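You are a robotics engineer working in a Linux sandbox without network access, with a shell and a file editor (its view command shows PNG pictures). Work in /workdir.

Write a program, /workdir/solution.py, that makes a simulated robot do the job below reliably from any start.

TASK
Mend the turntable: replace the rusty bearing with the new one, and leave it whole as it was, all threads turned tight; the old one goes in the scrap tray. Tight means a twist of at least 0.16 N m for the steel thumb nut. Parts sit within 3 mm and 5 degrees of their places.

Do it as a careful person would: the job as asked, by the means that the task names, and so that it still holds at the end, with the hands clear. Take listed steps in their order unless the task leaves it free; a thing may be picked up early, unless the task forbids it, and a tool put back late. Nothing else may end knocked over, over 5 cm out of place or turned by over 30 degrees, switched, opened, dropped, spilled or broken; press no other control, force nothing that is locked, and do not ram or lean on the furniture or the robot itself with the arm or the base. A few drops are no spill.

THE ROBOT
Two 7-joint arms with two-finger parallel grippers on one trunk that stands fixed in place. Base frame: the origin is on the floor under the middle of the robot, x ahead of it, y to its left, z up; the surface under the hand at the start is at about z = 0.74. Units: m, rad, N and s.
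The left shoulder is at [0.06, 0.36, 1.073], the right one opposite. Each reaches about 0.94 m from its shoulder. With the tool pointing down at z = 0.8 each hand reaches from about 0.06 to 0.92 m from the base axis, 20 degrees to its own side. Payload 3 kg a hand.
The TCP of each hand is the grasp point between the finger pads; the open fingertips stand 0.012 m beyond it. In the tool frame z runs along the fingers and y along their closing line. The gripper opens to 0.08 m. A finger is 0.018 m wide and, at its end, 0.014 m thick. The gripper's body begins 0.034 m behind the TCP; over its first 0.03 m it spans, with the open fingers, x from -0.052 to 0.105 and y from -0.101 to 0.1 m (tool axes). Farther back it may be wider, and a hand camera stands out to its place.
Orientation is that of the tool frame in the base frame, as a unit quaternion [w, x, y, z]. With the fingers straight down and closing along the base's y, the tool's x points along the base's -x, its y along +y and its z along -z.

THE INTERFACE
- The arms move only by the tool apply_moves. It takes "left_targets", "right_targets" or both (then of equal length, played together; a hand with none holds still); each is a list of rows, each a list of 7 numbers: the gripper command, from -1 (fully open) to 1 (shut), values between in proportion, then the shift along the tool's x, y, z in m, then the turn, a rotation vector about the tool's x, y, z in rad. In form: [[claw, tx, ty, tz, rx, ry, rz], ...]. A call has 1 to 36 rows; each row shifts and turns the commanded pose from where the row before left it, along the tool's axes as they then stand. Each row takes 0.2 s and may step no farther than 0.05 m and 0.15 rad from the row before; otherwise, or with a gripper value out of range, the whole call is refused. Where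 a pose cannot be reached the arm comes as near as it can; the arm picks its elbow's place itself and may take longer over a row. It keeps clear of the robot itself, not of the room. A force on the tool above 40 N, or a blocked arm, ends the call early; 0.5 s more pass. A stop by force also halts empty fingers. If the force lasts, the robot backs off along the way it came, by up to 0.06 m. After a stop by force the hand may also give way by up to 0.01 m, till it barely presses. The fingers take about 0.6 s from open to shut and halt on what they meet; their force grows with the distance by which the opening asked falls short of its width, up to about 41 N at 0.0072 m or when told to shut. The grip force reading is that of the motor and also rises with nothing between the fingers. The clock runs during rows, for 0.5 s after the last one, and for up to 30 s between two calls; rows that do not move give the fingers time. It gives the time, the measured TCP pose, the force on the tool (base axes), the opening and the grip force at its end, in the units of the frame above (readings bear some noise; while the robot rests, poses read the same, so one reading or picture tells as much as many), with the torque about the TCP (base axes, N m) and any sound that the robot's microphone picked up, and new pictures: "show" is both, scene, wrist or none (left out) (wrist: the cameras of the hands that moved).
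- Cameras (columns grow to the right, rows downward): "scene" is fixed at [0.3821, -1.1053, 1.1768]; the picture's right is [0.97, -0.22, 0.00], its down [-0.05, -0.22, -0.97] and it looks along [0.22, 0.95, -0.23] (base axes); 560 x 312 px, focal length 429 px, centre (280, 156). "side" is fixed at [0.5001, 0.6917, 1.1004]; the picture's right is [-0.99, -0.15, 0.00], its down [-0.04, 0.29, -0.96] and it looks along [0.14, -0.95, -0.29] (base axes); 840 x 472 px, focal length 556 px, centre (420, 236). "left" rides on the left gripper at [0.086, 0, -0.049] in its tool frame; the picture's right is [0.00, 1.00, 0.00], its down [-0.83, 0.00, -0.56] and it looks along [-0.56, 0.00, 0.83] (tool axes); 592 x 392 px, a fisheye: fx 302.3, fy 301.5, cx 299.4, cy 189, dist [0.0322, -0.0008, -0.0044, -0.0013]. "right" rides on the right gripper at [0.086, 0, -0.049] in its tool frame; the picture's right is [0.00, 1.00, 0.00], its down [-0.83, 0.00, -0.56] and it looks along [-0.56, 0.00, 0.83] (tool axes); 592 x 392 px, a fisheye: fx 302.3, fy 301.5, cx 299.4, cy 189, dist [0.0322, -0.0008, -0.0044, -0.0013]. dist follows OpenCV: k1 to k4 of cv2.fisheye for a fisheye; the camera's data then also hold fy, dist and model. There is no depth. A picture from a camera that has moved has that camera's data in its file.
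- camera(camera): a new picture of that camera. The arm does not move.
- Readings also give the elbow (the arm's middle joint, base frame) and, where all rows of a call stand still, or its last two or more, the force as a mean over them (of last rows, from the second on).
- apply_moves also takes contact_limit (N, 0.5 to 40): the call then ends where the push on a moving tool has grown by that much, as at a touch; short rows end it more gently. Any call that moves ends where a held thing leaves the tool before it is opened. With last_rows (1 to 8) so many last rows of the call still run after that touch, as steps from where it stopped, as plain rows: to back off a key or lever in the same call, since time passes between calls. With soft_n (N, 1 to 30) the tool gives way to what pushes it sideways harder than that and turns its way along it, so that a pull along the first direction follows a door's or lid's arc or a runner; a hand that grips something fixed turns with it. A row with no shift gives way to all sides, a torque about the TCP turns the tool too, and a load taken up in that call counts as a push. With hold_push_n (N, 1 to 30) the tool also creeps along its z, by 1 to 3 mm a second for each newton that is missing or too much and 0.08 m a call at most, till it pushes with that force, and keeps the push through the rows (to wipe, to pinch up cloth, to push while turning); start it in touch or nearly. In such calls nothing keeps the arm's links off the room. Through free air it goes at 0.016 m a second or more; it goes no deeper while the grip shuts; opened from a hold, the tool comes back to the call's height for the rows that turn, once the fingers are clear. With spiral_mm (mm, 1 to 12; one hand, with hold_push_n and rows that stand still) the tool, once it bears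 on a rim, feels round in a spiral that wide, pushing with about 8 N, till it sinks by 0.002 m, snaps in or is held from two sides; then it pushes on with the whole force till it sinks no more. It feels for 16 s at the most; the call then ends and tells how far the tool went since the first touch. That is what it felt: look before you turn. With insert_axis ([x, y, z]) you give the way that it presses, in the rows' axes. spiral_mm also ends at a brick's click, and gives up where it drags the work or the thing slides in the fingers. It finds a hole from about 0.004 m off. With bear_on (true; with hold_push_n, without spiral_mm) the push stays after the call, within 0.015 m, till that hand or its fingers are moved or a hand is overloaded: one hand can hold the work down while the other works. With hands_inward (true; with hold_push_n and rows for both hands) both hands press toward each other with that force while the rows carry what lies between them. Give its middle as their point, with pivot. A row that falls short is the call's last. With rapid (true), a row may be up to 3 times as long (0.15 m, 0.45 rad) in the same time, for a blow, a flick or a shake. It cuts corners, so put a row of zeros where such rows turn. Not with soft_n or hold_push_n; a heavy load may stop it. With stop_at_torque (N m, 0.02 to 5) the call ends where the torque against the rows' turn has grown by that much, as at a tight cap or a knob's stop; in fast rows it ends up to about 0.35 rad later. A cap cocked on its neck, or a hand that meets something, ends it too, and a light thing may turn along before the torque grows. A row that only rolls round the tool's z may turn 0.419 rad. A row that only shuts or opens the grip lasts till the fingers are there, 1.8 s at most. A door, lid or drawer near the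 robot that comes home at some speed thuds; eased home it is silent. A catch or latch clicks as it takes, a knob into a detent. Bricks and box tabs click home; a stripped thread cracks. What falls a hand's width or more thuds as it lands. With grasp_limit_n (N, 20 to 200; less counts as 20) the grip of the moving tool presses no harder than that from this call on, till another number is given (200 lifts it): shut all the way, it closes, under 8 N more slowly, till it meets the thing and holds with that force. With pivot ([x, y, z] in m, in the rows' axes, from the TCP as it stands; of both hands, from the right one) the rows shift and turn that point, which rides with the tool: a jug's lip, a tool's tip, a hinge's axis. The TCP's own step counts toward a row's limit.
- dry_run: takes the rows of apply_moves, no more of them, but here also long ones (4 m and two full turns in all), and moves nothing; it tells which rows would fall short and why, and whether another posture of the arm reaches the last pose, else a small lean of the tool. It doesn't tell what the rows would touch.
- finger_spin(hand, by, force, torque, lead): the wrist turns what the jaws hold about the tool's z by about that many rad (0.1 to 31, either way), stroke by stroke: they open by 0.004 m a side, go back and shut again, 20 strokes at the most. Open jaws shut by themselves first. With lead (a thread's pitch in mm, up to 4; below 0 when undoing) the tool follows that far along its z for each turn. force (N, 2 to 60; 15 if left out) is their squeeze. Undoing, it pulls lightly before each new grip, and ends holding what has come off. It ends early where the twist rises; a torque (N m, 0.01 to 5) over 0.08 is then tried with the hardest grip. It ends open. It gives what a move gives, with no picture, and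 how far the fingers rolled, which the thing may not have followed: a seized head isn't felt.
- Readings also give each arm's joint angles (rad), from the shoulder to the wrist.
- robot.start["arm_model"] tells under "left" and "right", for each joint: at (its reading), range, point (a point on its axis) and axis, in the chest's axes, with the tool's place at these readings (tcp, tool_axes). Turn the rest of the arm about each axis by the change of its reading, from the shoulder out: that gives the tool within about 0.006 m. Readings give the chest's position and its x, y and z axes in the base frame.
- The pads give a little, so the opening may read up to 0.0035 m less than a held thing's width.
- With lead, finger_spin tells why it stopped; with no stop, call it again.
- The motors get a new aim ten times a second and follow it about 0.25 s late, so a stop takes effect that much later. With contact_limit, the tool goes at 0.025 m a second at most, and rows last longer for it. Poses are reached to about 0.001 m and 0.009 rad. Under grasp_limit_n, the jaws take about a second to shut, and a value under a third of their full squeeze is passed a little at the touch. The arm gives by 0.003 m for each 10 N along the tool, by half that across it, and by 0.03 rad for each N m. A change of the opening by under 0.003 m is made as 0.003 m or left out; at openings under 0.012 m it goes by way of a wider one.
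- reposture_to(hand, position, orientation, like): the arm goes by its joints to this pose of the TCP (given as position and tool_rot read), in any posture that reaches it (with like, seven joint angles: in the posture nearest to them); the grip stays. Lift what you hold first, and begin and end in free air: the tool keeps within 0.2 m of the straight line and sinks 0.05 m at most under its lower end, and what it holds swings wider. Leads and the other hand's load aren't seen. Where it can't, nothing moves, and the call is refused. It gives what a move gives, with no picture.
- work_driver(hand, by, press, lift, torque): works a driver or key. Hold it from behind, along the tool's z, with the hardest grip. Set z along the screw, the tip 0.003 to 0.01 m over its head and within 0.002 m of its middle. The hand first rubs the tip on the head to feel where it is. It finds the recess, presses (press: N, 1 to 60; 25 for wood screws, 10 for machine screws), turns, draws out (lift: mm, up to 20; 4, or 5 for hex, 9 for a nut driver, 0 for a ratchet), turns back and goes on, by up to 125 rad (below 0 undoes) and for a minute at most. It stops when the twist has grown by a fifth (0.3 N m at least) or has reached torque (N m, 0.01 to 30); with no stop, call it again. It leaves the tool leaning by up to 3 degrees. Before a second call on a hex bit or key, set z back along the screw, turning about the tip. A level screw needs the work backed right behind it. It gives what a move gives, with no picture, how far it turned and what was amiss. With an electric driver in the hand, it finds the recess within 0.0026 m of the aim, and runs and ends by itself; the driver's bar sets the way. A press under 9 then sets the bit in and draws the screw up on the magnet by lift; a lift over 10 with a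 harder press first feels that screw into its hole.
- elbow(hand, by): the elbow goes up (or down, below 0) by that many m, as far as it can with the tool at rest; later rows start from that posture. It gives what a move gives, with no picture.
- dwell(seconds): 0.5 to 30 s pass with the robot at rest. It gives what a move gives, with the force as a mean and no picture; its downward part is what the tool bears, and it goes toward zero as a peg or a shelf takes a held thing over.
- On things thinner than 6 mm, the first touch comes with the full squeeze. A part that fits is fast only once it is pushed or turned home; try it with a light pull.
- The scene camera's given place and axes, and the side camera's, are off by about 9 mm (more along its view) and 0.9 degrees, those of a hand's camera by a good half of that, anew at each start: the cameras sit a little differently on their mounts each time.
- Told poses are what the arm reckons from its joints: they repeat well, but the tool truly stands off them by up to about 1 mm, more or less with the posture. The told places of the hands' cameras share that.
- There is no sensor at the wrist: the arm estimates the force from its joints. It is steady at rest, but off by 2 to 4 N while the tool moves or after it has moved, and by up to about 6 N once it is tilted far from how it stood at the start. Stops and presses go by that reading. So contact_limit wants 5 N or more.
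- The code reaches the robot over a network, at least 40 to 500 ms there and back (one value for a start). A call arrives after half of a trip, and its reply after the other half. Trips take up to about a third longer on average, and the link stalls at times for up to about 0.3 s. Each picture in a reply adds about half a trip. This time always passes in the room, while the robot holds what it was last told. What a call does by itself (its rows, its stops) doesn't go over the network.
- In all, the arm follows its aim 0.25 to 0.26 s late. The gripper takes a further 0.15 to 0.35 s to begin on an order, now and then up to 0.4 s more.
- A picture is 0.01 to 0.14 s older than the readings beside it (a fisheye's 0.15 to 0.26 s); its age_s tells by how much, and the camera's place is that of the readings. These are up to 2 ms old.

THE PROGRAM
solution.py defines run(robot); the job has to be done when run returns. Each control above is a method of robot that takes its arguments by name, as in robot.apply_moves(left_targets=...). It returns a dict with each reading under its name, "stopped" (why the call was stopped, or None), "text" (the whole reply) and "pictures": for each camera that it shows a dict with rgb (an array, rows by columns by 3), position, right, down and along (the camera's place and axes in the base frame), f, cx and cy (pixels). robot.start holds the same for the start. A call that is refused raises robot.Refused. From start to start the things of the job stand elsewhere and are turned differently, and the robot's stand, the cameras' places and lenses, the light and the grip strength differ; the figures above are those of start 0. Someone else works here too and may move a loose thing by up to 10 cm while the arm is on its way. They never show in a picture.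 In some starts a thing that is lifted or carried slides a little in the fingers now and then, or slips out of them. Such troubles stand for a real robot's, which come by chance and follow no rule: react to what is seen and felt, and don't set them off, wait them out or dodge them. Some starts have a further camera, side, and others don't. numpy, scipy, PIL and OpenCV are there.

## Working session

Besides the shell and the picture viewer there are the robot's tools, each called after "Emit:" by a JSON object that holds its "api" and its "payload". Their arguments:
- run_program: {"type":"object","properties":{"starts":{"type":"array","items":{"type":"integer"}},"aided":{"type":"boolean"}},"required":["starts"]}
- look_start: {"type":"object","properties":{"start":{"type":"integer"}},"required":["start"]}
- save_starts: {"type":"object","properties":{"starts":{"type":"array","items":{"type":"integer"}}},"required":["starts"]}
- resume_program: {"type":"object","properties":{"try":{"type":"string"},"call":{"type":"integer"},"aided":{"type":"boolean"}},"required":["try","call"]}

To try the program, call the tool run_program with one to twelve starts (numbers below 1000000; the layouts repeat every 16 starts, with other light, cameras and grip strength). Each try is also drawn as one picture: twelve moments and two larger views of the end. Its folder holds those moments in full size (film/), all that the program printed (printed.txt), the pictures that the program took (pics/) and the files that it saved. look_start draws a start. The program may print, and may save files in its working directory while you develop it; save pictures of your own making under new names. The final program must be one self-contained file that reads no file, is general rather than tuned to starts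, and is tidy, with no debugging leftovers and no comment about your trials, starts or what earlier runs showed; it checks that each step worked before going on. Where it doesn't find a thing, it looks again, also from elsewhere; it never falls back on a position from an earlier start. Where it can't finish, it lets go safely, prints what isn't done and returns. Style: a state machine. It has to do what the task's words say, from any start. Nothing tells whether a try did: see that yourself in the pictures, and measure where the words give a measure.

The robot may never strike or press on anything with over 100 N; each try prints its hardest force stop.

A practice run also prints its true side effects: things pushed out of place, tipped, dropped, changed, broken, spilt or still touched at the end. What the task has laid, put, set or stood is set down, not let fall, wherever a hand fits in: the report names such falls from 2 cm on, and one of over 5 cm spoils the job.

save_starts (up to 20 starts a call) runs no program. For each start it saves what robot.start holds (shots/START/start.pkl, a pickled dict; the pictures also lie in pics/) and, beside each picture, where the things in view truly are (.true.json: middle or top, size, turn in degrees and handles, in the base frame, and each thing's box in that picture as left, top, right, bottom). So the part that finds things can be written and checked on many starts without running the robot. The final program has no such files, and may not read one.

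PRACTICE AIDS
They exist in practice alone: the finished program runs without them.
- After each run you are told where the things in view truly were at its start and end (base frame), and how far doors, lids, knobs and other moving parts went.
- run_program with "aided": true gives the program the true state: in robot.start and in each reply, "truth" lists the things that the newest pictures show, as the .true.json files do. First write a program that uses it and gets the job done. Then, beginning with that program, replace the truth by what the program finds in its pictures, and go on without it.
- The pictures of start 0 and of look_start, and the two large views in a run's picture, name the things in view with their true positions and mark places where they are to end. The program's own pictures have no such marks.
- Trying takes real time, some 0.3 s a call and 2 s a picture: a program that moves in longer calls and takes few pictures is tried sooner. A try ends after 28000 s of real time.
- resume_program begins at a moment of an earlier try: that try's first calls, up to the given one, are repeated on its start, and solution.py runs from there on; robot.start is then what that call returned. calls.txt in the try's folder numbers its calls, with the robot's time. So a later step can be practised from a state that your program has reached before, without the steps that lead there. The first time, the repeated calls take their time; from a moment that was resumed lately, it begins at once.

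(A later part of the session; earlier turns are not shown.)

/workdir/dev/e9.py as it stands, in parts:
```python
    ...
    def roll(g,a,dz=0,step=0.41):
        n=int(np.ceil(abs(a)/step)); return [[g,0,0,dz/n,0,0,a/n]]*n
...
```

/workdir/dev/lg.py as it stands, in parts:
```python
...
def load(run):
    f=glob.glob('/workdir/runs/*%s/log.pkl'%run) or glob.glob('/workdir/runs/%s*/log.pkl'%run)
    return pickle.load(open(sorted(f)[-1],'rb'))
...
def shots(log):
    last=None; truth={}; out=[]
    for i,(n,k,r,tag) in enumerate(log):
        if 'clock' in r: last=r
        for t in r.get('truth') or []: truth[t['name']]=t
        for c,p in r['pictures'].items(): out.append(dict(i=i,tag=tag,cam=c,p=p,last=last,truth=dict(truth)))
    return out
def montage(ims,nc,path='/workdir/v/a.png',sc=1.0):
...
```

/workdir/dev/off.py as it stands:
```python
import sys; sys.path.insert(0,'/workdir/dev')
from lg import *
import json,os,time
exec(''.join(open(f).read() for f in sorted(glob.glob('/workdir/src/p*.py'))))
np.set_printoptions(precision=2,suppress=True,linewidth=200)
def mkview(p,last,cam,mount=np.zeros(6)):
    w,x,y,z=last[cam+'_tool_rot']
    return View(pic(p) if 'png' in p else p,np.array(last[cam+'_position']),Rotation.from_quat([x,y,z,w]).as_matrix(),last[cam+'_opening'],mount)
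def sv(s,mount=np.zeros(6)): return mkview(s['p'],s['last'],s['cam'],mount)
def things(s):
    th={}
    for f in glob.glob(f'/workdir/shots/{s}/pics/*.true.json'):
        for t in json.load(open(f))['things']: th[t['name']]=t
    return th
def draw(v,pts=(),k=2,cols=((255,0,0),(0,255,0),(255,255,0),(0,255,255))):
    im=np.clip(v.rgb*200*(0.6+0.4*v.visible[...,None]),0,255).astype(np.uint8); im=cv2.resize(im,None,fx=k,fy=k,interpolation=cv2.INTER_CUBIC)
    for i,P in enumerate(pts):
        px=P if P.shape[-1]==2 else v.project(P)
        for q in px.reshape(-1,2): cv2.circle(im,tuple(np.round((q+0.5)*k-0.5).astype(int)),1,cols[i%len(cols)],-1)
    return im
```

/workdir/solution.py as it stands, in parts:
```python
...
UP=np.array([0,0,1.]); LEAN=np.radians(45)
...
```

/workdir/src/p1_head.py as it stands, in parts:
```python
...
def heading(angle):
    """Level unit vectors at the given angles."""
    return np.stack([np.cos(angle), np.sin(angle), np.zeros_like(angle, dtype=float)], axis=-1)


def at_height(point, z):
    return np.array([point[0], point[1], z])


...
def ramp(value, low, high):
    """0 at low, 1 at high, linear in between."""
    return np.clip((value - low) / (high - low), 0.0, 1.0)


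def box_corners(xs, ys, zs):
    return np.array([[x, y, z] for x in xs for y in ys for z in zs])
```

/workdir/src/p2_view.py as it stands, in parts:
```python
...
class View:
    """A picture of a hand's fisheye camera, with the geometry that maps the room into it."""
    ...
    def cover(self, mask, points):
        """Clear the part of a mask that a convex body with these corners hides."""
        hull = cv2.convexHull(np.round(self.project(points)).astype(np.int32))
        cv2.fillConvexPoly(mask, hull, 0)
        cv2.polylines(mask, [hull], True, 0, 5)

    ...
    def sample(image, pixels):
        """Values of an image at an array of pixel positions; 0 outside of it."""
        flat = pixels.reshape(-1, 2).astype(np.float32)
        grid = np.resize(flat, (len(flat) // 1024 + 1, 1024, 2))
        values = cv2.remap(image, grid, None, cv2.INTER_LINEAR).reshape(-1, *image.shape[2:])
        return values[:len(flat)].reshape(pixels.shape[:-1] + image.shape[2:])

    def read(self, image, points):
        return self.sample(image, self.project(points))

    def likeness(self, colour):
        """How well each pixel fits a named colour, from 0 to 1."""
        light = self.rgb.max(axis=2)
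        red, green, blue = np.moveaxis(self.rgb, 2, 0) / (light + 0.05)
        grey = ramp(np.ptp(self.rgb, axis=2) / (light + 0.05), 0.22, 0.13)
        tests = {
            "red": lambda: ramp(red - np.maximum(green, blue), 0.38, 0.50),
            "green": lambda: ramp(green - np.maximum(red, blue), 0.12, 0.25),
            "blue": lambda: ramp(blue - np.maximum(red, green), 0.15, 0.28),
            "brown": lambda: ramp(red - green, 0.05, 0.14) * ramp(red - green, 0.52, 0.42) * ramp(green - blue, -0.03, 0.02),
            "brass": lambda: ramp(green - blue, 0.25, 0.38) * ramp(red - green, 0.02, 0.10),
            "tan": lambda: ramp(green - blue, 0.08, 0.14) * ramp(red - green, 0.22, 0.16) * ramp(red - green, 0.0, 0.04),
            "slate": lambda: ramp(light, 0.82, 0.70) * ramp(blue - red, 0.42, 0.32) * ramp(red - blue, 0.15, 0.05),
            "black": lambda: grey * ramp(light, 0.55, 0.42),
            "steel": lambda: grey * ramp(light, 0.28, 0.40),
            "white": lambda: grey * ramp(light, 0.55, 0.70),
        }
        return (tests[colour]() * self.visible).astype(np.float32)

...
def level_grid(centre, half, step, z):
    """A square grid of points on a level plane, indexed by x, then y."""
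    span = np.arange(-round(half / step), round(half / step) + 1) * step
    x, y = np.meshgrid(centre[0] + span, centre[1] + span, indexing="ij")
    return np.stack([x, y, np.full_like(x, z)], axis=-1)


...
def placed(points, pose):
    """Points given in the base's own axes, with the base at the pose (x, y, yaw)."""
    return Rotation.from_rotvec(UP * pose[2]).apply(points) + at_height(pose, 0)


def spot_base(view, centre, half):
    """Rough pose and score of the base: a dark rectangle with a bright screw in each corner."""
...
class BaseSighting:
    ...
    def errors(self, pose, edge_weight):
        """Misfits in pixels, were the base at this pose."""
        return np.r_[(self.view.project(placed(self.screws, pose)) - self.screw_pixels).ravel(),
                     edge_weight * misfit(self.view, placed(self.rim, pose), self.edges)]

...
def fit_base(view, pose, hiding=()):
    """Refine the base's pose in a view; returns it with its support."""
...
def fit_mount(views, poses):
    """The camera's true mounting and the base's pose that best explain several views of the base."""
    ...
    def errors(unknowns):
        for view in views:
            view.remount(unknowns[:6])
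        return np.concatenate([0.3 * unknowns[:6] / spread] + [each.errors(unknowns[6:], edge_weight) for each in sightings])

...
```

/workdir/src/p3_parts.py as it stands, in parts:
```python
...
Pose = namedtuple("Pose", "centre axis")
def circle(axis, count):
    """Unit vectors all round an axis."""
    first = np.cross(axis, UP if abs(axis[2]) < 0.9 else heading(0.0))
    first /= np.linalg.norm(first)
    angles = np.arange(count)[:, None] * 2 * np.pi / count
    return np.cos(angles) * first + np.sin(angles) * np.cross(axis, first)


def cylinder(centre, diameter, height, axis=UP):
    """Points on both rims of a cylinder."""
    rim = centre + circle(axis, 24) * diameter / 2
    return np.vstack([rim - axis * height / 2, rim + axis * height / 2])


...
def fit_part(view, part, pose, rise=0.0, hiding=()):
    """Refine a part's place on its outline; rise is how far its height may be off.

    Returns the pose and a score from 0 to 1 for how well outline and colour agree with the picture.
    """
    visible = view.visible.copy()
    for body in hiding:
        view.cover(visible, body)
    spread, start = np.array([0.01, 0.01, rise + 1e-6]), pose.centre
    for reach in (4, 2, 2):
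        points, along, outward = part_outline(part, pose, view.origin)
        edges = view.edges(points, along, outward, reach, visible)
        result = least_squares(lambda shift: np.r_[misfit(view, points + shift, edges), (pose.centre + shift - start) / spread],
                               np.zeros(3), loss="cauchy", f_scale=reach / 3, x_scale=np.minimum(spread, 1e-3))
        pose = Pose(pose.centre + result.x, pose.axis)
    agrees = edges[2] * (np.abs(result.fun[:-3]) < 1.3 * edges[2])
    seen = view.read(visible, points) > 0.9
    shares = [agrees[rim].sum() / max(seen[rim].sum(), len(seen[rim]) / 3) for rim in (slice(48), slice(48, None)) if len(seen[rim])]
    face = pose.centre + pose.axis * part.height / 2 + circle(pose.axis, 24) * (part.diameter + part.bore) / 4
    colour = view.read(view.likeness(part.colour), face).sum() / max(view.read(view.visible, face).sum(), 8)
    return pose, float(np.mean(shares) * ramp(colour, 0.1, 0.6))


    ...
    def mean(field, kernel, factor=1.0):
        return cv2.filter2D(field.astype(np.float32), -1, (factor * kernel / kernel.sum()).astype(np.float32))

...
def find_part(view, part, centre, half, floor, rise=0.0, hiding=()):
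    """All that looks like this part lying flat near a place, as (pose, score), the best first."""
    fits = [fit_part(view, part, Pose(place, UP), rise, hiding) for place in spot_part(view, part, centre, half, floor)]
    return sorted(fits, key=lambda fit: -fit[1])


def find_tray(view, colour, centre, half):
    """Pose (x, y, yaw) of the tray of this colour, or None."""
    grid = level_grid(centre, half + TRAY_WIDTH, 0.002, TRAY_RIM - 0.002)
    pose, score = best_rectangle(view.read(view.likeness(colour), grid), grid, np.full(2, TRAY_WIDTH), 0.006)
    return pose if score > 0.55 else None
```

View /workdir/v/a.png

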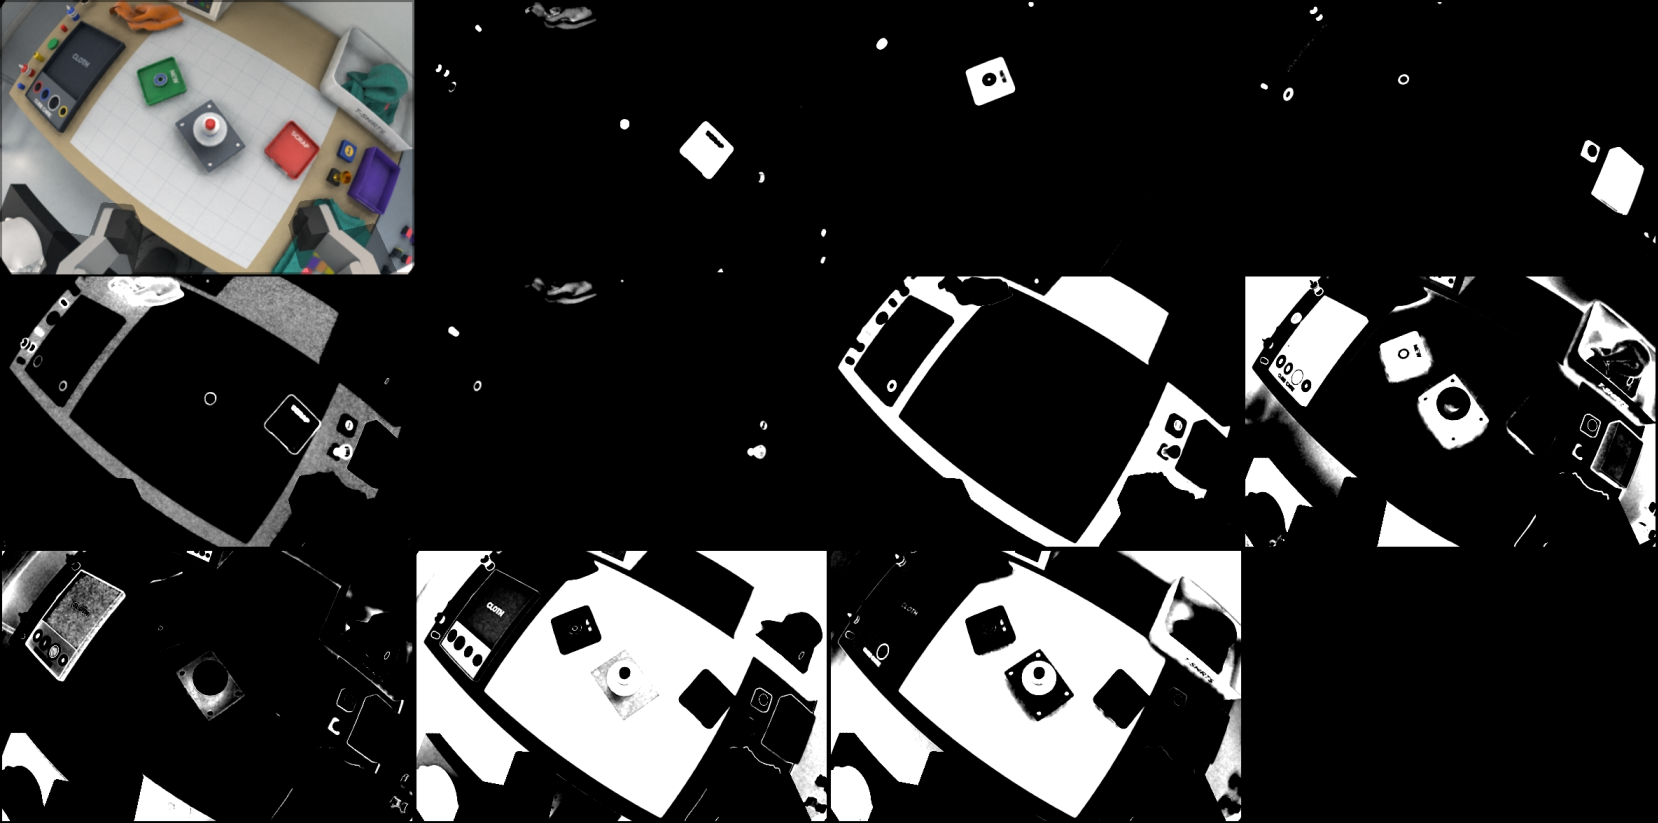

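```bash
cd /workdir && python3 - <<'EOF'
s=open('src/p2_view.py').read()
s=s.replace('''ramp(blue - red, 0.42, 0.32) * ramp(red - blue, 0.15, 0.05),''','''ramp(blue - red, 0.42, 0.32) * ramp(np.maximum(red, green) - blue, 0.12, 0.05),''')
open('src/p2_view.py','w').write(s)
s=open('src/p3_parts.py').read()
s=s.replace('''    shares = [agrees[rim].sum() / max(seen[rim].sum(), len(seen[rim]) / 3) for rim in (slice(48), slice(48, None)) if len(seen[rim])]
''','''    shares = [agrees[:48].sum() / max(seen[:48].sum(), 16)]
    if part.bore and not hiding:
        shares.append(agrees[48:].sum() / max(seen[48:].sum(), 12))
''')
open('src/p3_parts.py','w').write(s)
EOF
cat > src/p4_hand.py <<'EOF'


# ---------------------------------------------------------------------------------------------- the hands

LEAN = np.radians(45)
GRIP_HEIGHT = 0.018                 # of the leaning TCP over a part's foot: the fingers' corners just clear the ground
HOVER = SPINDLE_TOP + 0.029         # TCP height at which a held part passes over the spindle
LOOKOUT = TABLE + 0.340
FULL_GRIP = 200
WORK_ANGLES = (1.05, 0.8, 1.3, 0.55, 1.55)  # the tool's heading against the line from the shoulder, best first


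class Setback(Exception):
    """A step has not worked."""


class Slipped(Exception):
    """The held part has left the fingers."""


def tool_axes(yaw, lean):
    """The tool leaning toward the heading yaw, camera uppermost, with its closing line level."""
    return Rotation.from_euler("ZY", [yaw, -lean]).as_matrix() @ np.diag([1.0, -1.0, -1.0])


class Hand:
    """One arm. Rows continue from the commanded pose, so that is tracked and checked against the readings."""

    def __init__(self, robot, name):
        self.robot, self.name = robot, name
        self.side = 1 if name == "left" else -1
        self.shoulder = np.array(robot.start["chest position"]) + [0.06, 0.36 * self.side, 0.0]
        self.reply = robot.start
        self.mount, self.calibrated = np.zeros(6), False
        self.claw = -1.0
        self.resync()

    def reading(self, name):
        return np.array(self.reply[f"{self.name}_{name}"])

    def measured_axes(self):
        return Rotation.from_quat(np.roll(self.reading("tool_rot"), -1)).as_matrix()

    def resync(self):
        """Take the measured pose as the commanded one; the last joint tells which full turn the yaw is in."""
        self.point, self.axes = self.reading("position"), self.measured_axes()
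        rough = self.yaw_at(self.point, self.reading("joint angles")[6] + np.pi)
        self.yaw = rough + (np.arctan2(self.axes[0, 1], -self.axes[1, 1]) - rough + np.pi) % (2 * np.pi) - np.pi
        self.lean = np.arctan2(self.axes[:, 2] @ heading(self.yaw), -self.axes[2, 2])

    def yaw_at(self, point, angle):
        return np.arctan2(point[1] - self.shoulder[1], point[0] - self.shoulder[0]) + self.side * angle

    def slack(self, point, axes):
        """How much reach the arm has to spare in a pose."""
        wrist = point - 0.21 * axes[:, 2] - self.shoulder
        along = wrist @ axes[:, 2]
        return 0.719 - np.hypot(along, np.linalg.norm(wrist - along * axes[:, 2]) - 0.088)

    def drawn_in(self, point, axes, spare=0.004):
        """The point, moved toward the shoulder as far as the arm needs."""
        while self.slack(point, axes) < spare and gap(point, self.shoulder) > 0.3:
            point = point - 0.002 * heading(self.yaw_at(point, 0.0))
        return point

    def work_yaws(self, point, spare=0.015):
        """The headings, best first, with which the leaning tool can come down on a point."""
        yaws = [self.yaw_at(point, angle) for angle in WORK_ANGLES]
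        return [yaw for yaw in yaws if min(self.slack(at_height(point, z), tool_axes(yaw, LEAN)) for z in (point[2], HOVER)) > spare]

    def send(self, rows, **options):
        """Play rows; returns whether they all ran."""
        self.reply = self.robot.apply_moves(**{f"{self.name}_targets": rows}, **options)
        stopped = self.reply["stopped"] or ""
        turned = Rotation.from_matrix(self.axes.T @ self.measured_axes()).magnitude()
        astray = np.linalg.norm(self.reading("position") - self.point) > 0.005 or turned > 0.04
        if "row's line" in stopped:
            return False
        if stopped or astray or "out of reach" in self.reply["text"]:
            self.resync()
        if "left the tool" in stopped:
            raise Slipped()
        if stopped or astray:
            raise Setback(f"the {self.name} hand did not get where it was sent ({stopped[:80] or 'out of reach'})")
        return True

    def move(self, point, yaw=None, lean=None, step=0.03, rest=0, **options):
        """Go to a pose, then stand still for so many rows; returns False where a touch ended the move."""
        start, old = self.point, np.array([self.yaw, self.lean])
        new = np.array([self.yaw if yaw is None else yaw, self.lean if lean is None else lean])
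        distance, turn = np.linalg.norm(point - start), np.linalg.norm(new - old)
        rolling = old[1] == new[1] == 0 and distance < 0.002
        count = int(np.ceil(max(1, distance / step, turn / (0.41 if rolling else 0.135))))
        shares = list(np.arange(1, count + 1) / count) + [1.0] * rest
        for first in range(0, len(shares), 36):
            rows = []
            for share in shares[first:first + 36]:
                self.yaw, self.lean = new if share == 1 else old + share * (new - old)
                place, axes = start + share * (point - start), tool_axes(self.yaw, self.lean)
                if share < 1 and place[2] > HOVER - 0.001 and not rolling:
                    place = self.drawn_in(place, axes, min(0.004, self.slack(point, tool_axes(*new))))
                turning = Rotation.from_matrix(self.axes.T @ axes).as_rotvec()
                rows.append([self.claw, *map(float, (place - self.point) @ self.axes), *map(float, turning)])
                self.point, self.axes = place, axes
            if not self.send(rows, **options):
                line = (point - start) / max(distance, 1e-9)
                self.point = start + line * np.clip((self.reading("position") - start) @ line, 0, distance)
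                return False
        return True

    def lift_to(self, z, **options):
        return self.move(at_height(self.point, z), **options)

    def feel_to(self, z, limit):
        """Go slowly up or down to a height; returns False where a touch of limit newtons came first."""
        return self.lift_to(z, step=0.005, contact_limit=limit)

    def travel(self, point, yaw, lean=LEAN, rest=1):
        """Rise over all that stands on the table and go to a pose up there, or as near to it as the arm reaches."""
        if self.point[2] < HOVER - 0.001:
            self.lift_to(HOVER)
        self.move(self.drawn_in(point, tool_axes(yaw, lean), 0.001), yaw, lean, rest=rest)

    def set_opening(self, width):
        """Set the opening that the next rows ask for."""
        self.claw = float(np.clip(1 - width / 0.04, -1, 1))

    def grip(self, width, **options):
        self.set_opening(width)
        self.send([[self.claw, 0, 0, 0, 0, 0, 0]], **options)

    def holds(self, width):
        return abs(self.reading("opening") - width + 0.001) < 0.003 and self.reading("grasp_force") > 8

    def wiggle_in(self, push):
        """Push straight down while feeling for the hole in a spiral."""
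        self.reply = self.robot.apply_moves(**{f"{self.name}_targets": [[self.claw, 0, 0, 0, 0, 0, 0]] * 4},
                                            hold_push_n=push, spiral_mm=4, insert_axis=list(map(float, -UP @ self.axes)))
        self.point = self.reading("position")
        if "left the tool" in (self.reply["stopped"] or ""):
            raise Slipped()

    def look(self):
        picture = self.robot.camera(camera=self.name)["pictures"][self.name]
        return View(picture, self.reading("position"), self.measured_axes(), self.reading("opening"), self.mount)

    def look_down_on(self, point, z):
        """A view of a place, with the camera above it and the TCP at the height z."""
        yaw = (self.work_yaws(at_height(point, z)) or [self.yaw_at(point, min(WORK_ANGLES))])[0]
        self.travel(at_height(point, z) - 0.035 * heading(yaw), yaw, rest=2)
        return self.look()

    def withdraw(self):
        """Go up and out to this hand's own side."""
        point = np.array([0.40, 0.52 * self.side, TABLE + 0.38])
        if gap(point, self.point) > 0.01:
            self.travel(point, self.yaw_at(point, np.clip(self.side * (self.yaw - self.yaw_at(self.point, 0)), 1.0, 3.2)), self.lean, rest=0)


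# ---------------------------------------------------------------------------------------------- room to work

Block = namedtuple("Block", "pose size radius top hollow")
CLUTTER_TOP = TABLE + 0.08


def hand_points(opening):
    """Points all over the gripper, its camera and the wrist, in the tool's axes."""
    groups = [box_corners((-0.009, 0, 0.009), side * (opening / 2 + np.linspace(0, thick, 3)), (z,))
              for side in (-1, 1) for z, thick in ((0.013, 0.013), (0.0, 0.015), (-0.012, 0.022), (-0.024, 0.030))]
    groups += [box_corners((-x, x), np.linspace(-0.1, 0.1, 17), (z,)) for x, z in ((0.018, -0.034), (0.028, -0.055), (0.032, -0.085))]
    groups.append(box_corners((-0.040, -0.052), (-0.018, 0, 0.018), np.linspace(-0.088, -0.048, 5)))
    groups.append(box_corners((0.06, 0.085, 0.105), (-0.02, 0, 0.02), (-0.065, -0.04)))
    groups += [circle(UP, 12) * 0.055 + UP * z for z in (-0.12, -0.16, -0.20)]
    return np.vstack(groups)


def block_distance(block, points):
    """Distance of points from a block's side as seen from above; below 0 within it."""
    local = np.abs((points - at_height(block.pose, 0)) @ heading(block.pose[2] + np.array([0, np.pi / 2])).T) - block.size / 2
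    return np.linalg.norm(np.maximum(local, 0), axis=-1) + np.minimum(local.max(axis=-1), 0) - block.radius


class Floor:
    """A map of where the table is bare, and of where it is covered by the mat."""

    STEP = 0.004

    def __init__(self, view, base, trays):
        self.grid = level_grid(base, 0.44, self.STEP, TABLE)
        unknown = np.ones_like(view.visible)
        for pose, size, top in [(base, BASE_SIZE, BASE_TOP)] + [(tray, np.full(2, TRAY_WIDTH), TRAY_RIM) for tray in trays]:
            x, y = size / 2 + 0.010
            view.cover(unknown, placed(box_corners((-x, x), (-y, y), (TABLE, top)), pose))
        view.cover(unknown, cylinder(at_height(base, SPINDLE_TOP - 0.04), 0.06, 0.1))
        white = view.read(np.maximum(view.likeness("white"), 1 - unknown), self.grid) > 0.5
        labels = cv2.connectedComponents(cv2.morphologyEx(white.astype(np.uint8), cv2.MORPH_OPEN, np.ones((3, 3))))[1]
        mat = labels == labels[len(labels) // 2, len(labels) // 2]
        bare = (mat | (view.read(view.likeness("tan"), self.grid) > 0.5)).astype(np.uint8)
        bare = cv2.morphologyEx(bare, cv2.MORPH_CLOSE, np.ones((3, 3)))
        bare[:np.argmax(mat.sum(axis=1) > 25)] = 1
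        self.on_mat, self.off_clutter = (cv2.distanceTransform(np.pad(mask.astype(np.uint8), 1), cv2.DIST_L2, 5)[1:-1, 1:-1] * self.STEP
                                         for mask in (mat, bare))

    def at(self, layer, points):
        return View.sample(layer, (points[..., 1::-1] - self.grid[0, 0, 1::-1]) / self.STEP)

    def clearance(self, points, blocks):
        """The least distance of points from the known things, and from all else that stands on the table."""
        least = np.maximum(self.at(self.off_clutter, points) - self.STEP, points[:, 2] - CLUTTER_TOP).min()
        for block in blocks:
            aside = block_distance(block, points)
            least = min(least, np.maximum(np.abs(aside) - 0.002 if block.hollow else aside, points[:, 2] - block.top).min())
        return least
EOF
cat > src/p5_job.py <<'EOF'


# ---------------------------------------------------------------------------------------------- the job

WHOLE = [NEW] + UPPER_PARTS
NUT_FREE_RISE = THREAD_PITCH * THREAD_TURNS
STROKE_ANGLES = (-0.25, 5.0)
TIGHT = 0.16


def jaws_for(part):
    return min(0.08, part.diameter + 0.018)


class Job:
    """The state machine. Each state is a method that returns the next one."""

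    def __init__(self, robot):
        self.robot = robot
        self.hands = [Hand(robot, "left"), Hand(robot, "right")]
        self.hand = self.fitter = self.hands[0]     # the hand at work, and the one that works on the spindle
        self.base = self.floor = None
        self.trays = {}
        self.stack = [RUSTY] + UPPER_PARTS
        self.loose = {}
        self.held = None
        self.nut_engaged, self.nut_tight = True, False
        self.setbacks = Counter()

    def run(self):
        state = self.survey
        while state:
            try:
                state = state()
            except Slipped:
                print(f"The {self.held.name} slipped out of the fingers.")
                state = self.give_up
            except (Setback, self.robot.Refused) as trouble:
                print(f"Setback in '{state.__name__}': {trouble}")
                self.setbacks[state.__name__] += 1
                state = self.regroup if self.setbacks[state.__name__] < 3 and state != self.give_up else self.give_up if state != self.give_up else None

    # ---- what is known of the table

    def blocks(self, without=None):
        """All known things as obstacles."""
        blocks = [Block(self.base, BASE_SIZE, 0, BASE_TOP + 0.002, False), Block(self.base, np.zeros(2), 0.009, SPINDLE_TOP + 0.008, False)]
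        blocks += [Block(self.base, np.zeros(2), part.diameter / 2, part.seat + part.height, False) for part in self.stack]
        blocks += [Block(tray, np.full(2, TRAY_WIDTH - 0.003), 0, TRAY_RIM, True) for tray in self.trays.values()]
        return blocks + [Block(at_height(pose.centre, 0), np.zeros(2), part.diameter / 2, pose.centre[2] + part.height / 2, False)
                         for part, pose in self.loose.items() if part is not without]

    def approach(self, hand, point, opening, part):
        """The heading with which a hand has room at a point, and how much; (None, -1) out of reach."""
        body, blocks = hand_points(opening), self.blocks(part)
        options = [(yaw, min(0.012, self.floor.clearance(point + body @ tool_axes(yaw, LEAN).T, blocks))) for yaw in hand.work_yaws(point)]
        return max(options, key=lambda option: round(option[1], 3), default=(None, -1))

    def free_spot(self, part, hands):
        """The bare place on the mat, nearest to the turntable, where each of the hands has room for a part."""
        places = level_grid(self.base, 0.30, 0.01, TABLE + GRIP_HEIGHT).reshape(-1, 3)
        room = np.min([block_distance(block, places) for block in self.blocks()] + [self.floor.at(self.floor.on_mat, places)], axis=0)
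        places = places[room > part.diameter / 2 + 0.028]
        for place in sorted(places, key=lambda place: gap(place, self.base) + 0.2 * gap(place, self.hand.shoulder)):
            if all(hand.work_yaws(place, 0.03) and self.approach(hand, place, jaws_for(part), part)[1] >= 0.012 for hand in hands):
                return place
        raise Setback(f"there is no room for the {part.name}")

    def in_scrap(self, part):
        tray = Block(self.trays["red"], np.full(2, TRAY_WIDTH), 0, TRAY_RIM, True)
        return part in self.loose and block_distance(tray, self.loose[part].centre) < -part.diameter / 2

    def ground_at(self, point):
        inside = any(block_distance(Block(tray, np.full(2, TRAY_WIDTH), 0, 0, True), point) < -0.01 for tray in self.trays.values())
        return TRAY_FLOOR if inside else TABLE

    # ---- looking

    def use(self, hand):
        """Put this hand to work, with the other one out of its way and its camera calibrated."""
        for other in self.hands:
            if other is not hand:
                other.withdraw()
        self.hand = hand
        if self.base is not None and not hand.calibrated:
            self.calibrate()

    def sight_base(self, view, centre, half):
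        """The base's pose in a view that shows it whole, or None."""
        pose, score = spot_base(view, centre, half)
        pose, support = fit_base(view, pose)
        if score < 0.9 or support < 2.5:
            return None
        if self.base is not None:
            pose[2] = self.base[2] + (pose[2] - self.base[2] + np.pi / 2) % np.pi - np.pi / 2
        return pose

    def find_base(self):
        """Look for the turntable from high up, from one place after another; returns the view that shows it."""
        places = [(0.64, 0.04), (0.55, 0.20), (0.55, -0.15), (0.74, 0.10), (0.45, 0.0)]
        for place in ([] if self.base is None else [self.base]) + places:
            view = self.hand.look_down_on(place, LOOKOUT)
            pose = self.sight_base(view, place, 0.36)
            if pose is not None:
                self.base = pose
                return view
        raise Setback("the turntable is not to be seen")

    def calibrate(self):
        """Find how the camera truly sits on the hand, from views of the base in several postures."""
        hand = self.hand
        hand.set_opening(0.08)
        views = [self.find_base(), hand.look_down_on(self.base, HOVER + 0.04)]
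        for angle, z in ((1.0, 0.06), (2.7, 0.10), (4.4, 0.06)):
            hand.travel(at_height(self.base, HOVER + z), hand.yaw_at(self.base, angle), 0.0, rest=2)
            views.append(hand.look())
        found = [(view, self.sight_base(view, self.base, 0.03)) for view in views]
        found = [(view, pose) for view, pose in found if pose is not None]
        if len(found) < 4:
            raise Setback("the base is not clear in enough views")
        mount, base, support = fit_mount(*zip(*found))
        if support < 2.5:
            raise Setback("the views of the base disagree")
        hand.mount, hand.calibrated, self.base = mount, True, base
        hand.move(hand.point, hand.yaw_at(self.base, 1.05))

    def track_base(self, view, hiding=()):
        """Update the base's pose from a close view; returns whether it is still about where it was."""
        pose, support = fit_base(view, self.base, hiding)
        if support >= 2:
            self.base = pose
        return support >= 2

    def hover(self, z=HOVER):
        """Bring the leaning tool over the spindle, wherever that now is; returns the view from there."""
        hand = self.hand
        for _ in range(4):
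            aim = at_height(self.base, z)
            yaws = hand.work_yaws(at_height(self.base, RUSTY.seat + GRIP_HEIGHT))
            if not yaws:
                raise Setback("the turntable is out of reach")
            hand.travel(aim, yaws[0], rest=2)
            view = hand.look()
            hiding = [cylinder(hand.point - UP * 0.01, self.held.diameter + 0.004, 0.02)] if self.held else []
            if not self.track_base(view, hiding):
                self.find_base()
            elif gap(self.base, aim) < 0.003:
                return view
        raise Setback("the turntable does not stay in view")

    def sits(self, view, part, rise=0.0):
        """Whether a view shows the part on the spindle, at its seat or by rise above it."""
        top = part.seat + rise + part.height
        spindle = cylinder(at_height(self.base, (top + SPINDLE_TOP) / 2), 0.009, SPINDLE_TOP - top)
        centre = at_height(self.base, top - part.height / 2)
        pose, score = fit_part(view, part, Pose(centre, UP), 0.003, [spindle] if part.bore else [])
        print("     sits", part.name, ((pose.centre - centre) * 1e3).round(1), round(score, 2))
        return score > 0.35 and gap(pose.centre, centre) < 0.003 and pose.centre[2] - centre[2] < 0.005

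    def sight_part(self, view, part, near, half):
        """Note where a loose part lies in a view; returns whether it is there."""
        others = [pose.centre for other, pose in self.loose.items() if other is not part] + [self.base]
        for pose, score in find_part(view, part, near, half, self.ground_at(near)):
            if score > 0.45 and all(gap(pose.centre, other) > 0.015 for other in others):
                self.loose[part] = pose
                return True
        return False

    def sight_trays(self, view):
        """Note the trays that a view shows; returns their colours."""
        seen = {colour: find_tray(view, colour, self.trays.get(colour, self.base), 0.12 if colour in self.trays else 0.34) for colour in ("red", "green")}
        self.trays.update({colour: pose for colour, pose in seen.items() if pose is not None})
        return [colour for colour, pose in seen.items() if pose is not None]

    # ---- handling

    def close_on(self, part, z):
        """Come down round a part and grip it."""
        hand = self.hand
        if not hand.feel_to(z, 8) and hand.point[2] > z + 0.002 and not hand.feel_to(z, 6):
            raise Setback(f"the fingers met something on the way down to the {part.name}")
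        hand.grip(0, grasp_limit_n=FULL_GRIP)
        if not hand.holds(part.diameter):
            hand.grip(jaws_for(part))
            raise Setback(f"the fingers did not close on the {part.name}")

    def check_hold(self):
        if not self.hand.holds(self.held.diameter):
            raise Slipped()

    def set_down(self, point, opening):
        """Lower the held part on to the ground under the TCP, let go, and see that it lies there."""
        hand, part = self.hand, self.held
        hand.lift_to(point[2] + 0.014)
        hand.lift_to(point[2] - 0.004, step=0.003, contact_limit=6)
        if hand.point[2] > point[2] + 0.002:
            hand.lift_to(point[2] - 0.004, step=0.003, contact_limit=6)
        print("     down", part.name, round((hand.point[2] - point[2]) * 1e3, 1))
        hand.grip(opening)
        self.held = None
        self.loose[part] = Pose(point + UP * (part.height / 2 - GRIP_HEIGHT), UP)
        hand.lift_to(point[2] + 0.05, rest=2)
        if not self.sight_part(hand.look(), part, point, 0.015):
            raise Setback(f"the {part.name} is not where it was set down")

    def grip_nut_upright(self, z, angle):
        """Bring the upright tool round the nut; two opposite views give the axis free of the camera's errors."""
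        hand = self.hand
        self.hover(HOVER + 0.004)
        hand.set_opening(NUT.diameter + 0.013)
        hand.move(at_height(self.base, hand.point[2]), hand.yaw_at(self.base, 1.05), 0.0, rest=2)
        seen = []
        for turn in (0, np.pi):
            hand.move(hand.point, hand.yaw + hand.side * turn, rest=2)
            if not self.track_base(hand.look()):
                raise Setback("the base is not where it was")
            seen.append(self.base)
        print("     axis", ((seen[0] - seen[1]) * 1e3).round(1), ((np.mean(seen, axis=0)[:2] - hand.point[:2]) * 1e3).round(1))
        hand.move(at_height(np.mean(seen, axis=0), hand.point[2]), hand.yaw_at(self.base, angle))
        if not hand.feel_to(z, 8) and not hand.feel_to(z, 6):
            raise Setback("the fingers met something on the way down to the nut")

    def turn_nut(self, turns, z):
        """Turn the nut anticlockwise (clockwise below 0) in long strokes of the wrist, following its thread."""
        hand = self.hand
        start, end = STROKE_ANGLES[::1 if turns * hand.side > 0 else -1]
        self.grip_nut_upright(z, start)
        count = int(np.ceil(abs(turns * 2 * np.pi / (end - start))))
        yaw = hand.yaw
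        for stroke in range(count):
            hand.move(hand.point, yaw)
            hand.grip(0, grasp_limit_n=FULL_GRIP if stroke == 0 and turns > 0 else 25)
            if not hand.holds(NUT.diameter):
                raise Setback("the fingers did not close on the nut")
            rise = np.clip(THREAD_PITCH * turns * (stroke + 1) / count, -NUT_FREE_RISE, NUT_FREE_RISE)
            hand.move(at_height(hand.point, z + rise), yaw + 2 * np.pi * turns / count)
            hand.grip(NUT.diameter + 0.013)
        hand.move(hand.point, hand.yaw_at(self.base, 2.4))

    def leave_nut(self):
        self.hand.lift_to(HOVER + 0.004)
        self.hand.move(self.hand.point, self.hand.yaw_at(self.base, 1.05))

    # ---- states

    def survey(self):
        """Find the turntable, the trays, the new bearing and the bare parts of the table."""
        self.use(self.hand)
        self.find_base()
        self.fitter = min(self.hands, key=lambda hand: gap(hand.shoulder, self.base))
        self.use(self.fitter)
        view = self.find_base()
        self.sight_trays(view)
        for place in self.base[:2] + np.array([[0, 0.15], [0, -0.15], [-0.12, 0]]):
            if len(self.trays) < 2:
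                self.sight_trays(self.hand.look_down_on(place, LOOKOUT))
        if len(self.trays) < 2:
            raise Setback("a tray is not to be seen")
        self.floor = Floor(view, self.base, list(self.trays.values()))
        self.loose[NEW] = Pose(at_height(self.trays["green"], TRAY_FLOOR + NEW.height / 2), UP)
        return self.decide

    def decide(self):
        """Choose the next step from what is held, what is on the spindle and what lies about."""
        stripped = self.stack == WHOLE[:len(self.stack)]
        if self.held is RUSTY and self.hand.work_yaws(at_height(self.trays["red"], TRAY_FLOOR + GRIP_HEIGHT)):
            return self.scrap
        if self.held:
            due = stripped and self.held is WHOLE[len(self.stack)] and self.hand is self.fitter
            return self.fit if due else self.park
        if not stripped:
            return self.unscrew if self.stack[-1] is NUT and self.nut_engaged else self.take_off
        if NUT in self.stack and not self.nut_tight:
            return self.tighten
        return self.inspect if self.stack == WHOLE and self.in_scrap(RUSTY) else self.fetch

    def unscrew(self):
        """Run the nut up to the end of its thread, where it rests loose."""
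        self.use(self.fitter)
        self.turn_nut(THREAD_TURNS + 0.7, NUT.seat + NUT.height)
        self.leave_nut()
        self.nut_engaged = False
        return self.decide

    def take_off(self):
        """Lift the top part off the spindle."""
        self.use(self.fitter)
        hand, part = self.hand, self.stack[-1]
        rise = NUT_FREE_RISE if part is NUT else 0.0
        hand.set_opening(jaws_for(part))
        if not self.sits(self.hover(HOVER + 0.004), part, rise):
            raise Setback(f"the {part.name} is not on top of the stack")
        hand.move(at_height(self.base, HOVER))
        self.close_on(part, part.seat + rise + GRIP_HEIGHT)
        self.held = self.stack.pop()
        if not hand.feel_to(HOVER, 15) and not hand.feel_to(HOVER, 15):
            raise Setback(f"the {part.name} does not come off")
        self.check_hold()
        return self.decide

    def park(self):
        """Set the held part down on a bare place of the mat, within reach of the hand that takes it next."""
        hand, part = self.hand, self.held
        taker = min(self.hands, key=lambda each: gap(each.shoulder, self.trays["red"])) if part is RUSTY else self.fitter
        spot = self.free_spot(part, [hand, taker])
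        hand.travel(at_height(spot, HOVER), self.approach(hand, spot, jaws_for(part), part)[0], rest=0)
        self.set_down(spot, jaws_for(part))
        return self.decide

    def scrap(self):
        """Set the rusty bearing down in the middle of the scrap tray."""
        hand, opening = self.hand, RUSTY.diameter + 0.008
        for _ in range(4):
            spot = at_height(self.trays["red"], TRAY_FLOOR + GRIP_HEIGHT)
            yaw = self.approach(hand, spot, opening, RUSTY)[0]
            if yaw is None:
                return self.park
            hand.travel(at_height(spot, HOVER) - 0.05 * heading(yaw), yaw, rest=2)
            if "red" not in self.sight_trays(hand.look()) and "red" not in self.sight_trays(hand.look_down_on(spot, LOOKOUT)):
                raise Setback("the scrap tray is not to be seen")
            if gap(self.trays["red"], spot) < 0.008:
                spot = at_height(self.trays["red"], spot[2])
                hand.travel(at_height(spot, HOVER), yaw, rest=0)
                self.set_down(spot, opening)
                return self.decide
        raise Setback("the scrap tray does not stay in its place")

    def fetch(self):
        """Pick up the loose part that is due next, looking at it from high and from low on the way."""
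        part = WHOLE[len(self.stack)] if self.in_scrap(RUSTY) else RUSTY
        wanted = min(self.hands, key=lambda each: gap(each.shoulder, self.trays["red"])) if part is RUSTY else self.fitter
        for _ in range(5):
            point = self.loose[part].centre + UP * (GRIP_HEIGHT - part.height / 2)
            able = [hand for hand in [wanted] + self.hands if hand.work_yaws(point)]
            if not able:
                raise Setback(f"the {part.name} is out of reach")
            self.use(able[0])
            hand = self.hand
            opening = jaws_for(part) if self.ground_at(point) == TABLE else part.diameter + 0.012
            yaw, room = self.approach(hand, point, opening, part)
            print("     room", part.name, round(room * 1e3, 1))
            hand.set_opening(opening)
            hand.travel(at_height(point, HOVER), yaw, rest=2)
            view = hand.look()
            if part is NEW:
                self.sight_trays(view)
            if not self.sight_part(view, part, point, 0.015) and not self.sight_part(view, part, point, 0.13):
                raise Setback(f"the {part.name} is not to be seen")
            if gap(self.loose[part].centre, point) > 0.005:
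                continue
            hand.move(at_height(self.loose[part].centre, point[2] + 0.035), rest=2)
            if not self.sight_part(hand.look(), part, point, 0.008):
                continue
            hand.move(at_height(self.loose[part].centre, point[2] + 0.02))
            self.close_on(part, point[2])
            self.held = part
            del self.loose[part]
            hand.lift_to(HOVER)
            self.check_hold()
            return self.decide
        raise Setback(f"the {part.name} does not stay in its place")

    def fit(self):
        """Thread the held part on to the spindle, down to its seat."""
        hand, part = self.hand, self.held
        rise = NUT_FREE_RISE if part is NUT else 0.0
        view = self.hover()
        self.check_hold()
        expected = hand.reading("position") + UP * (part.height / 2 - GRIP_HEIGHT)
        found = find_part(view, part, expected, 0.008, expected[2] - part.height / 2, 0.002)
        if not found or found[0][1] < 0.35:
            raise Setback(f"the {part.name} is not clear in the fingers")
        print("     held", part.name, ((found[0][0].centre - expected) @ tool_axes(hand.yaw, 0) * 1e3).round(1), round(found[0][1], 2))
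        hand.move(hand.point + at_height(self.base, 0) - at_height(found[0][0].centre, 0) - UP * 0.003)
        home = part.seat + rise + GRIP_HEIGHT
        for attempt in range(6):
            before = hand.point[2]
            hand.feel_to(home - 0.003, 7)
            print("     on", round((hand.point[2] - home) * 1e3, 1))
            if hand.point[2] < home + 0.002:
                break
            if part is CAP or hand.point[2] > before - 0.001:
                hand.wiggle_in(15 if part is CAP else 8)
                print("     wiggled", round((hand.point[2] - home) * 1e3, 1))
                if hand.point[2] < home + 0.002:
                    break
        else:
            raise Setback(f"the {part.name} does not go down to its seat")
        hand.grip(jaws_for(part))
        self.stack.append(part)
        self.held = None
        if not self.sits(self.hover(HOVER + 0.004), part, rise):
            raise Setback(f"the {part.name} does not sit on the stack")
        return self.decide

    def tighten(self):
        """Run the nut down, tighten it, and measure the twist that it takes."""
        self.use(self.fitter)
        hand = self.hand
        self.nut_engaged = True
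        self.turn_nut(0.5 - THREAD_TURNS, NUT.seat + NUT.height + NUT_FREE_RISE)
        for _ in range(4):
            hand.reply = self.robot.finger_spin(hand=hand.name, by=2 * np.pi, force=20, lead=THREAD_PITCH * 1000, torque=0.3)
            hand.resync()
            hand.set_opening(NUT.diameter + 0.013)
            hand.move(at_height(hand.point, NUT.seat + NUT.height), hand.yaw_at(self.base, 2.4), 0.0)
            hand.grip(0, grasp_limit_n=25)
            t0 = hand.reading("ft_torque")[2]
            hand.move(hand.point, hand.yaw - 0.2, rest=2)
            loaded = hand.reading("ft_torque")[2]
            hand.grip(NUT.diameter + 0.013)
            print("     twist", t0, loaded, hand.reading("ft_torque")[2])
            self.nut_tight = abs(loaded - hand.reading("ft_torque")[2]) > 1.25 * TIGHT
            if self.nut_tight:
                break
        self.leave_nut()
        if not self.nut_tight or not self.sits(self.hover(HOVER + 0.004), NUT):
            raise Setback("the nut has not come down tight")
        return self.decide

    def inspect(self):
        """See that the rusty bearing lies in the scrap tray, and take the hands away."""
        view = self.hand.look_down_on(self.trays["red"], HOVER + 0.05)
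        self.sight_trays(view)
        if not self.sight_part(view, RUSTY, self.trays["red"], 0.04) or not self.in_scrap(RUSTY):
            raise Setback("the rusty bearing is not in the scrap tray")
        self.hand.withdraw()
        print("The turntable is mended.")

    def regroup(self):
        """After a setback: back off upward and take a fresh look."""
        if self.floor is None:
            return self.survey
        self.hand.lift_to(max(self.hand.point[2], HOVER))
        self.sight_trays(self.find_base())
        return self.decide

    def give_up(self):
        """Let go safely and tell what is left to do."""
        print("Not done.")
        self.hand.grip(0.08)
        self.hand.look_down_on(self.hand.point, HOVER + 0.05)
        self.hand.look_down_on(self.hand.point, LOOKOUT)


def run(robot):
    Job(robot).run()
EOF
cat > dev/wrap.py <<'EOF'


# ---- practice recorder (not part of the final program)
import pickle as _pk, traceback as _tb, sys as _sys
class _Rec:
    def __init__(s, robot):
        s._r=robot; s.start=robot.start; s.Refused=robot.Refused; s.log=[]; s.truth={}; s.tag=''; s.clock=0; s.job=None; s.lines=[]
        s._note('start',{},robot.start)
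    def _note(s,name,k,r):
        for t in r.get('truth') or []: s.truth[t['name']]=t
        e={a:b for a,b in r.items() if a!='pictures'}
        e['pictures']={c:{**{a:b for a,b in p.items() if a!='rgb'},'png':cv2.imencode('.png',p['rgb'][:,:,::-1])[1]} for c,p in (r.get('pictures') or {}).items()}
        f=_sys._getframe(2); names=[]
        while f is not None and f.f_code.co_name!='run': names.append(f.f_code.co_name); f=f.f_back
        tag='/'.join(n for n in names[::-1] if n not in('look','send','<lambda>'))
        j=s.job
        if j is not None:
            e['job']=dict(held=j.held and j.held.name,stack=[p.name for p in j.stack],base=j.base,trays=dict(j.trays),loose={p.name:tuple(v) for p,v in j.loose.items()},mount={h.name:h.mount for h in j.hands})
        s.log.append((name,k,e,tag)); s.clock=r.get('clock',s.clock)
        ex=[x[:150] for x in r.get('text','').split('\n') if ('heard' in x or 'left the tool' in x or 'out of reach' in x or '40 N' in x or 'slid' in x or 'blocked' in x or 'spiral' in x)]
        if ex: _say('       #%d t=%.0f %s %s'%(len(s.log)-1,s.clock,tag,ex))
    def __getattr__(s,name):
        f=getattr(s._r,name)
        def call(**k):
            r=f(**k); s._note(name,k,r); return r
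        return call
_print=print
def _say(*a):
    REC.lines.append(' '.join(map(str,a)))
def print(*a):
    t=' '.join(map(str,a))
    if not t.startswith(' '): t='#%d t=%.0f %s'%(len(REC.log)-1,REC.clock,t); _print(t[:170])
    _say(t)
def run(robot):
    global REC
    REC=_Rec(robot)
    try:
        REC.job=Job(REC)
        if 'PREPARE' in globals(): PREPARE(REC.job)
        REC.job.run()
    except Exception: print(_tb.format_exc()[-160:]); _say(_tb.format_exc())
    finally:
        _pk.dump(REC.log,open('log.pkl','wb')); open('notes.txt','w').write('\n'.join(REC.lines)+'\n')
EOF
cat > build.sh <<'EOF'
#!/bin/bash
cd /workdir; cat src/p*.py > solution.py
if [ "$1" != final ]; then cat dev/wrap.py "$@" >> solution.py; fi
python3 -c "import ast;ast.parse(open('/workdir/solution.py').read())"
EOF
chmod +x build.sh; ./build.sh
cat > /tmp/t2.py <<'EOF'
exec(open('/workdir/dev/off.py').read())
ims=[]
for run in ('012_start3','012_start11','012_start14'):
    L=load(run); S=shots(L); s=[s for s in S if s['tag']=='cal2'][0]; v=sv(s)
    class R: start=L[0][2]
    j=Job(R); j.base=j.sight_base(v,(0.64,0.04),0.36); j.hand=j.fitter=min(j.hands,key=lambda h:gap(h.shoulder,j.base)); print(j.base,j.sight_trays(v))
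    j.floor=F=Floor(v,j.base,list(j.trays.values())); j.loose[NEW]=Pose(at_height(j.trays['green'],0.75),UP)
    im=np.clip(v.read(v.rgb,F.grid)*200,0,255).astype(np.uint8); im[F.off_clutter==0]//=3; im[(F.on_mat>0)&(F.on_mat<0.005)]=(0,255,0)
    im=cv2.resize(im,None,fx=3,fy=3); px=lambda p:tuple(np.round((p[1::-1]-F.grid[0,0,1::-1])/F.STEP*3+1).astype(int))
    while len(j.stack)>1:
        p=j.stack.pop(); t0=time.time(); sp=j.free_spot(p,[j.hand]); yaw,c=j.approach(j.hand,sp,jaws_for(p),p); print(p.name,sp,'%.3f'%gap(sp,j.base),round(j.hand.side*(yaw-j.hand.yaw_at(sp,0)),2),c,'%.1fs'%(time.time()-t0))
        j.loose[p]=Pose(at_height(sp,0.74+p.height/2),UP); cv2.circle(im,px(sp),int(p.diameter/2/F.STEP*3),(255,0,0),2); cv2.line(im,px(sp),px(sp-0.07*heading(yaw)),(0,0,255),2)
    for c in j.trays: print(c,j.approach(j.hand,at_height(j.trays[c],0.762),0.044,NEW))
    ims.append(im)
montage(ims,3,sc=0.8)
EOF
python3 /tmp/t2.py
```

```text
[0.59 0.1  1.2 ] ['red', 'green']
red dust cap [0.51 0.13 0.76] 0.085 0.55 0.012 0.0s
steel thumb nut [0.48 0.08 0.76] 0.112 1.05 0.012 0.0s
blue collar [0.53 0.2  0.76] 0.117 0.55 0.012 0.0s
white platter [ 0.52 -0.    0.76] 0.122 1.05 0.012 0.0s
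brass sleeve [0.47 0.16 0.76] 0.134 0.55 0.012 0.0s
black index disc [0.46 0.24 0.76] 0.191 1.3 0.012 0.2s
red (np.float64(0.43330823682466435), np.float64(-0.004000000189989805))
green (np.float64(0.8806428603467842), np.float64(0.006612182942312932))
[0.76 0.09 2.11] ['red', 'green']
red dust cap [0.68 0.06 0.76] 0.085 1.05 0.012 0.0s
steel thumb nut [0.65 0.14 0.76] 0.121 0.8 0.012 0.0s
blue collar [0.6  0.18 0.76] 0.184 0.55 0.012 0.4s
white platter [0.85 0.23 0.76] 0.166 0.55 0.012 0.3s
brass sleeve [ 0.77 -0.06  0.76] 0.150 0.8 0.012 0.5s
black index disc [0.57 0.24 0.76] 0.242 1.55 0.012 0.3s
red (np.float64(0.1667694879272148), np.float64(0.005625000689178705))
green (np.float64(0.35665276739339247), np.float64(0.006952782498223885))
[ 0.79 -0.02  1.83] ['red', 'green']
red dust cap [ 0.71 -0.04  0.76] 0.082 0.55 0.012 0.0s
steel thumb nut [ 0.66 -0.03  0.76] 0.130 0.8 0.012 0.0s
blue collar [ 0.67 -0.09  0.76] 0.139 1.05 0.012 0.0s
white platter [ 0.6  -0.07  0.76] 0.196 0.55 0.012 0.1s
brass sleeve [ 0.62 -0.15  0.76] 0.214 0.8 0.012 0.4s
black index disc [ 0.88 -0.16  0.76] 0.166 0.8 0.012 0.2s
red (np.float64(-0.2922308615707422), np.float64(0.006823496234665912))
green (np.float64(0.06409828350169433), np.float64(0.0055851944060729825))
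```

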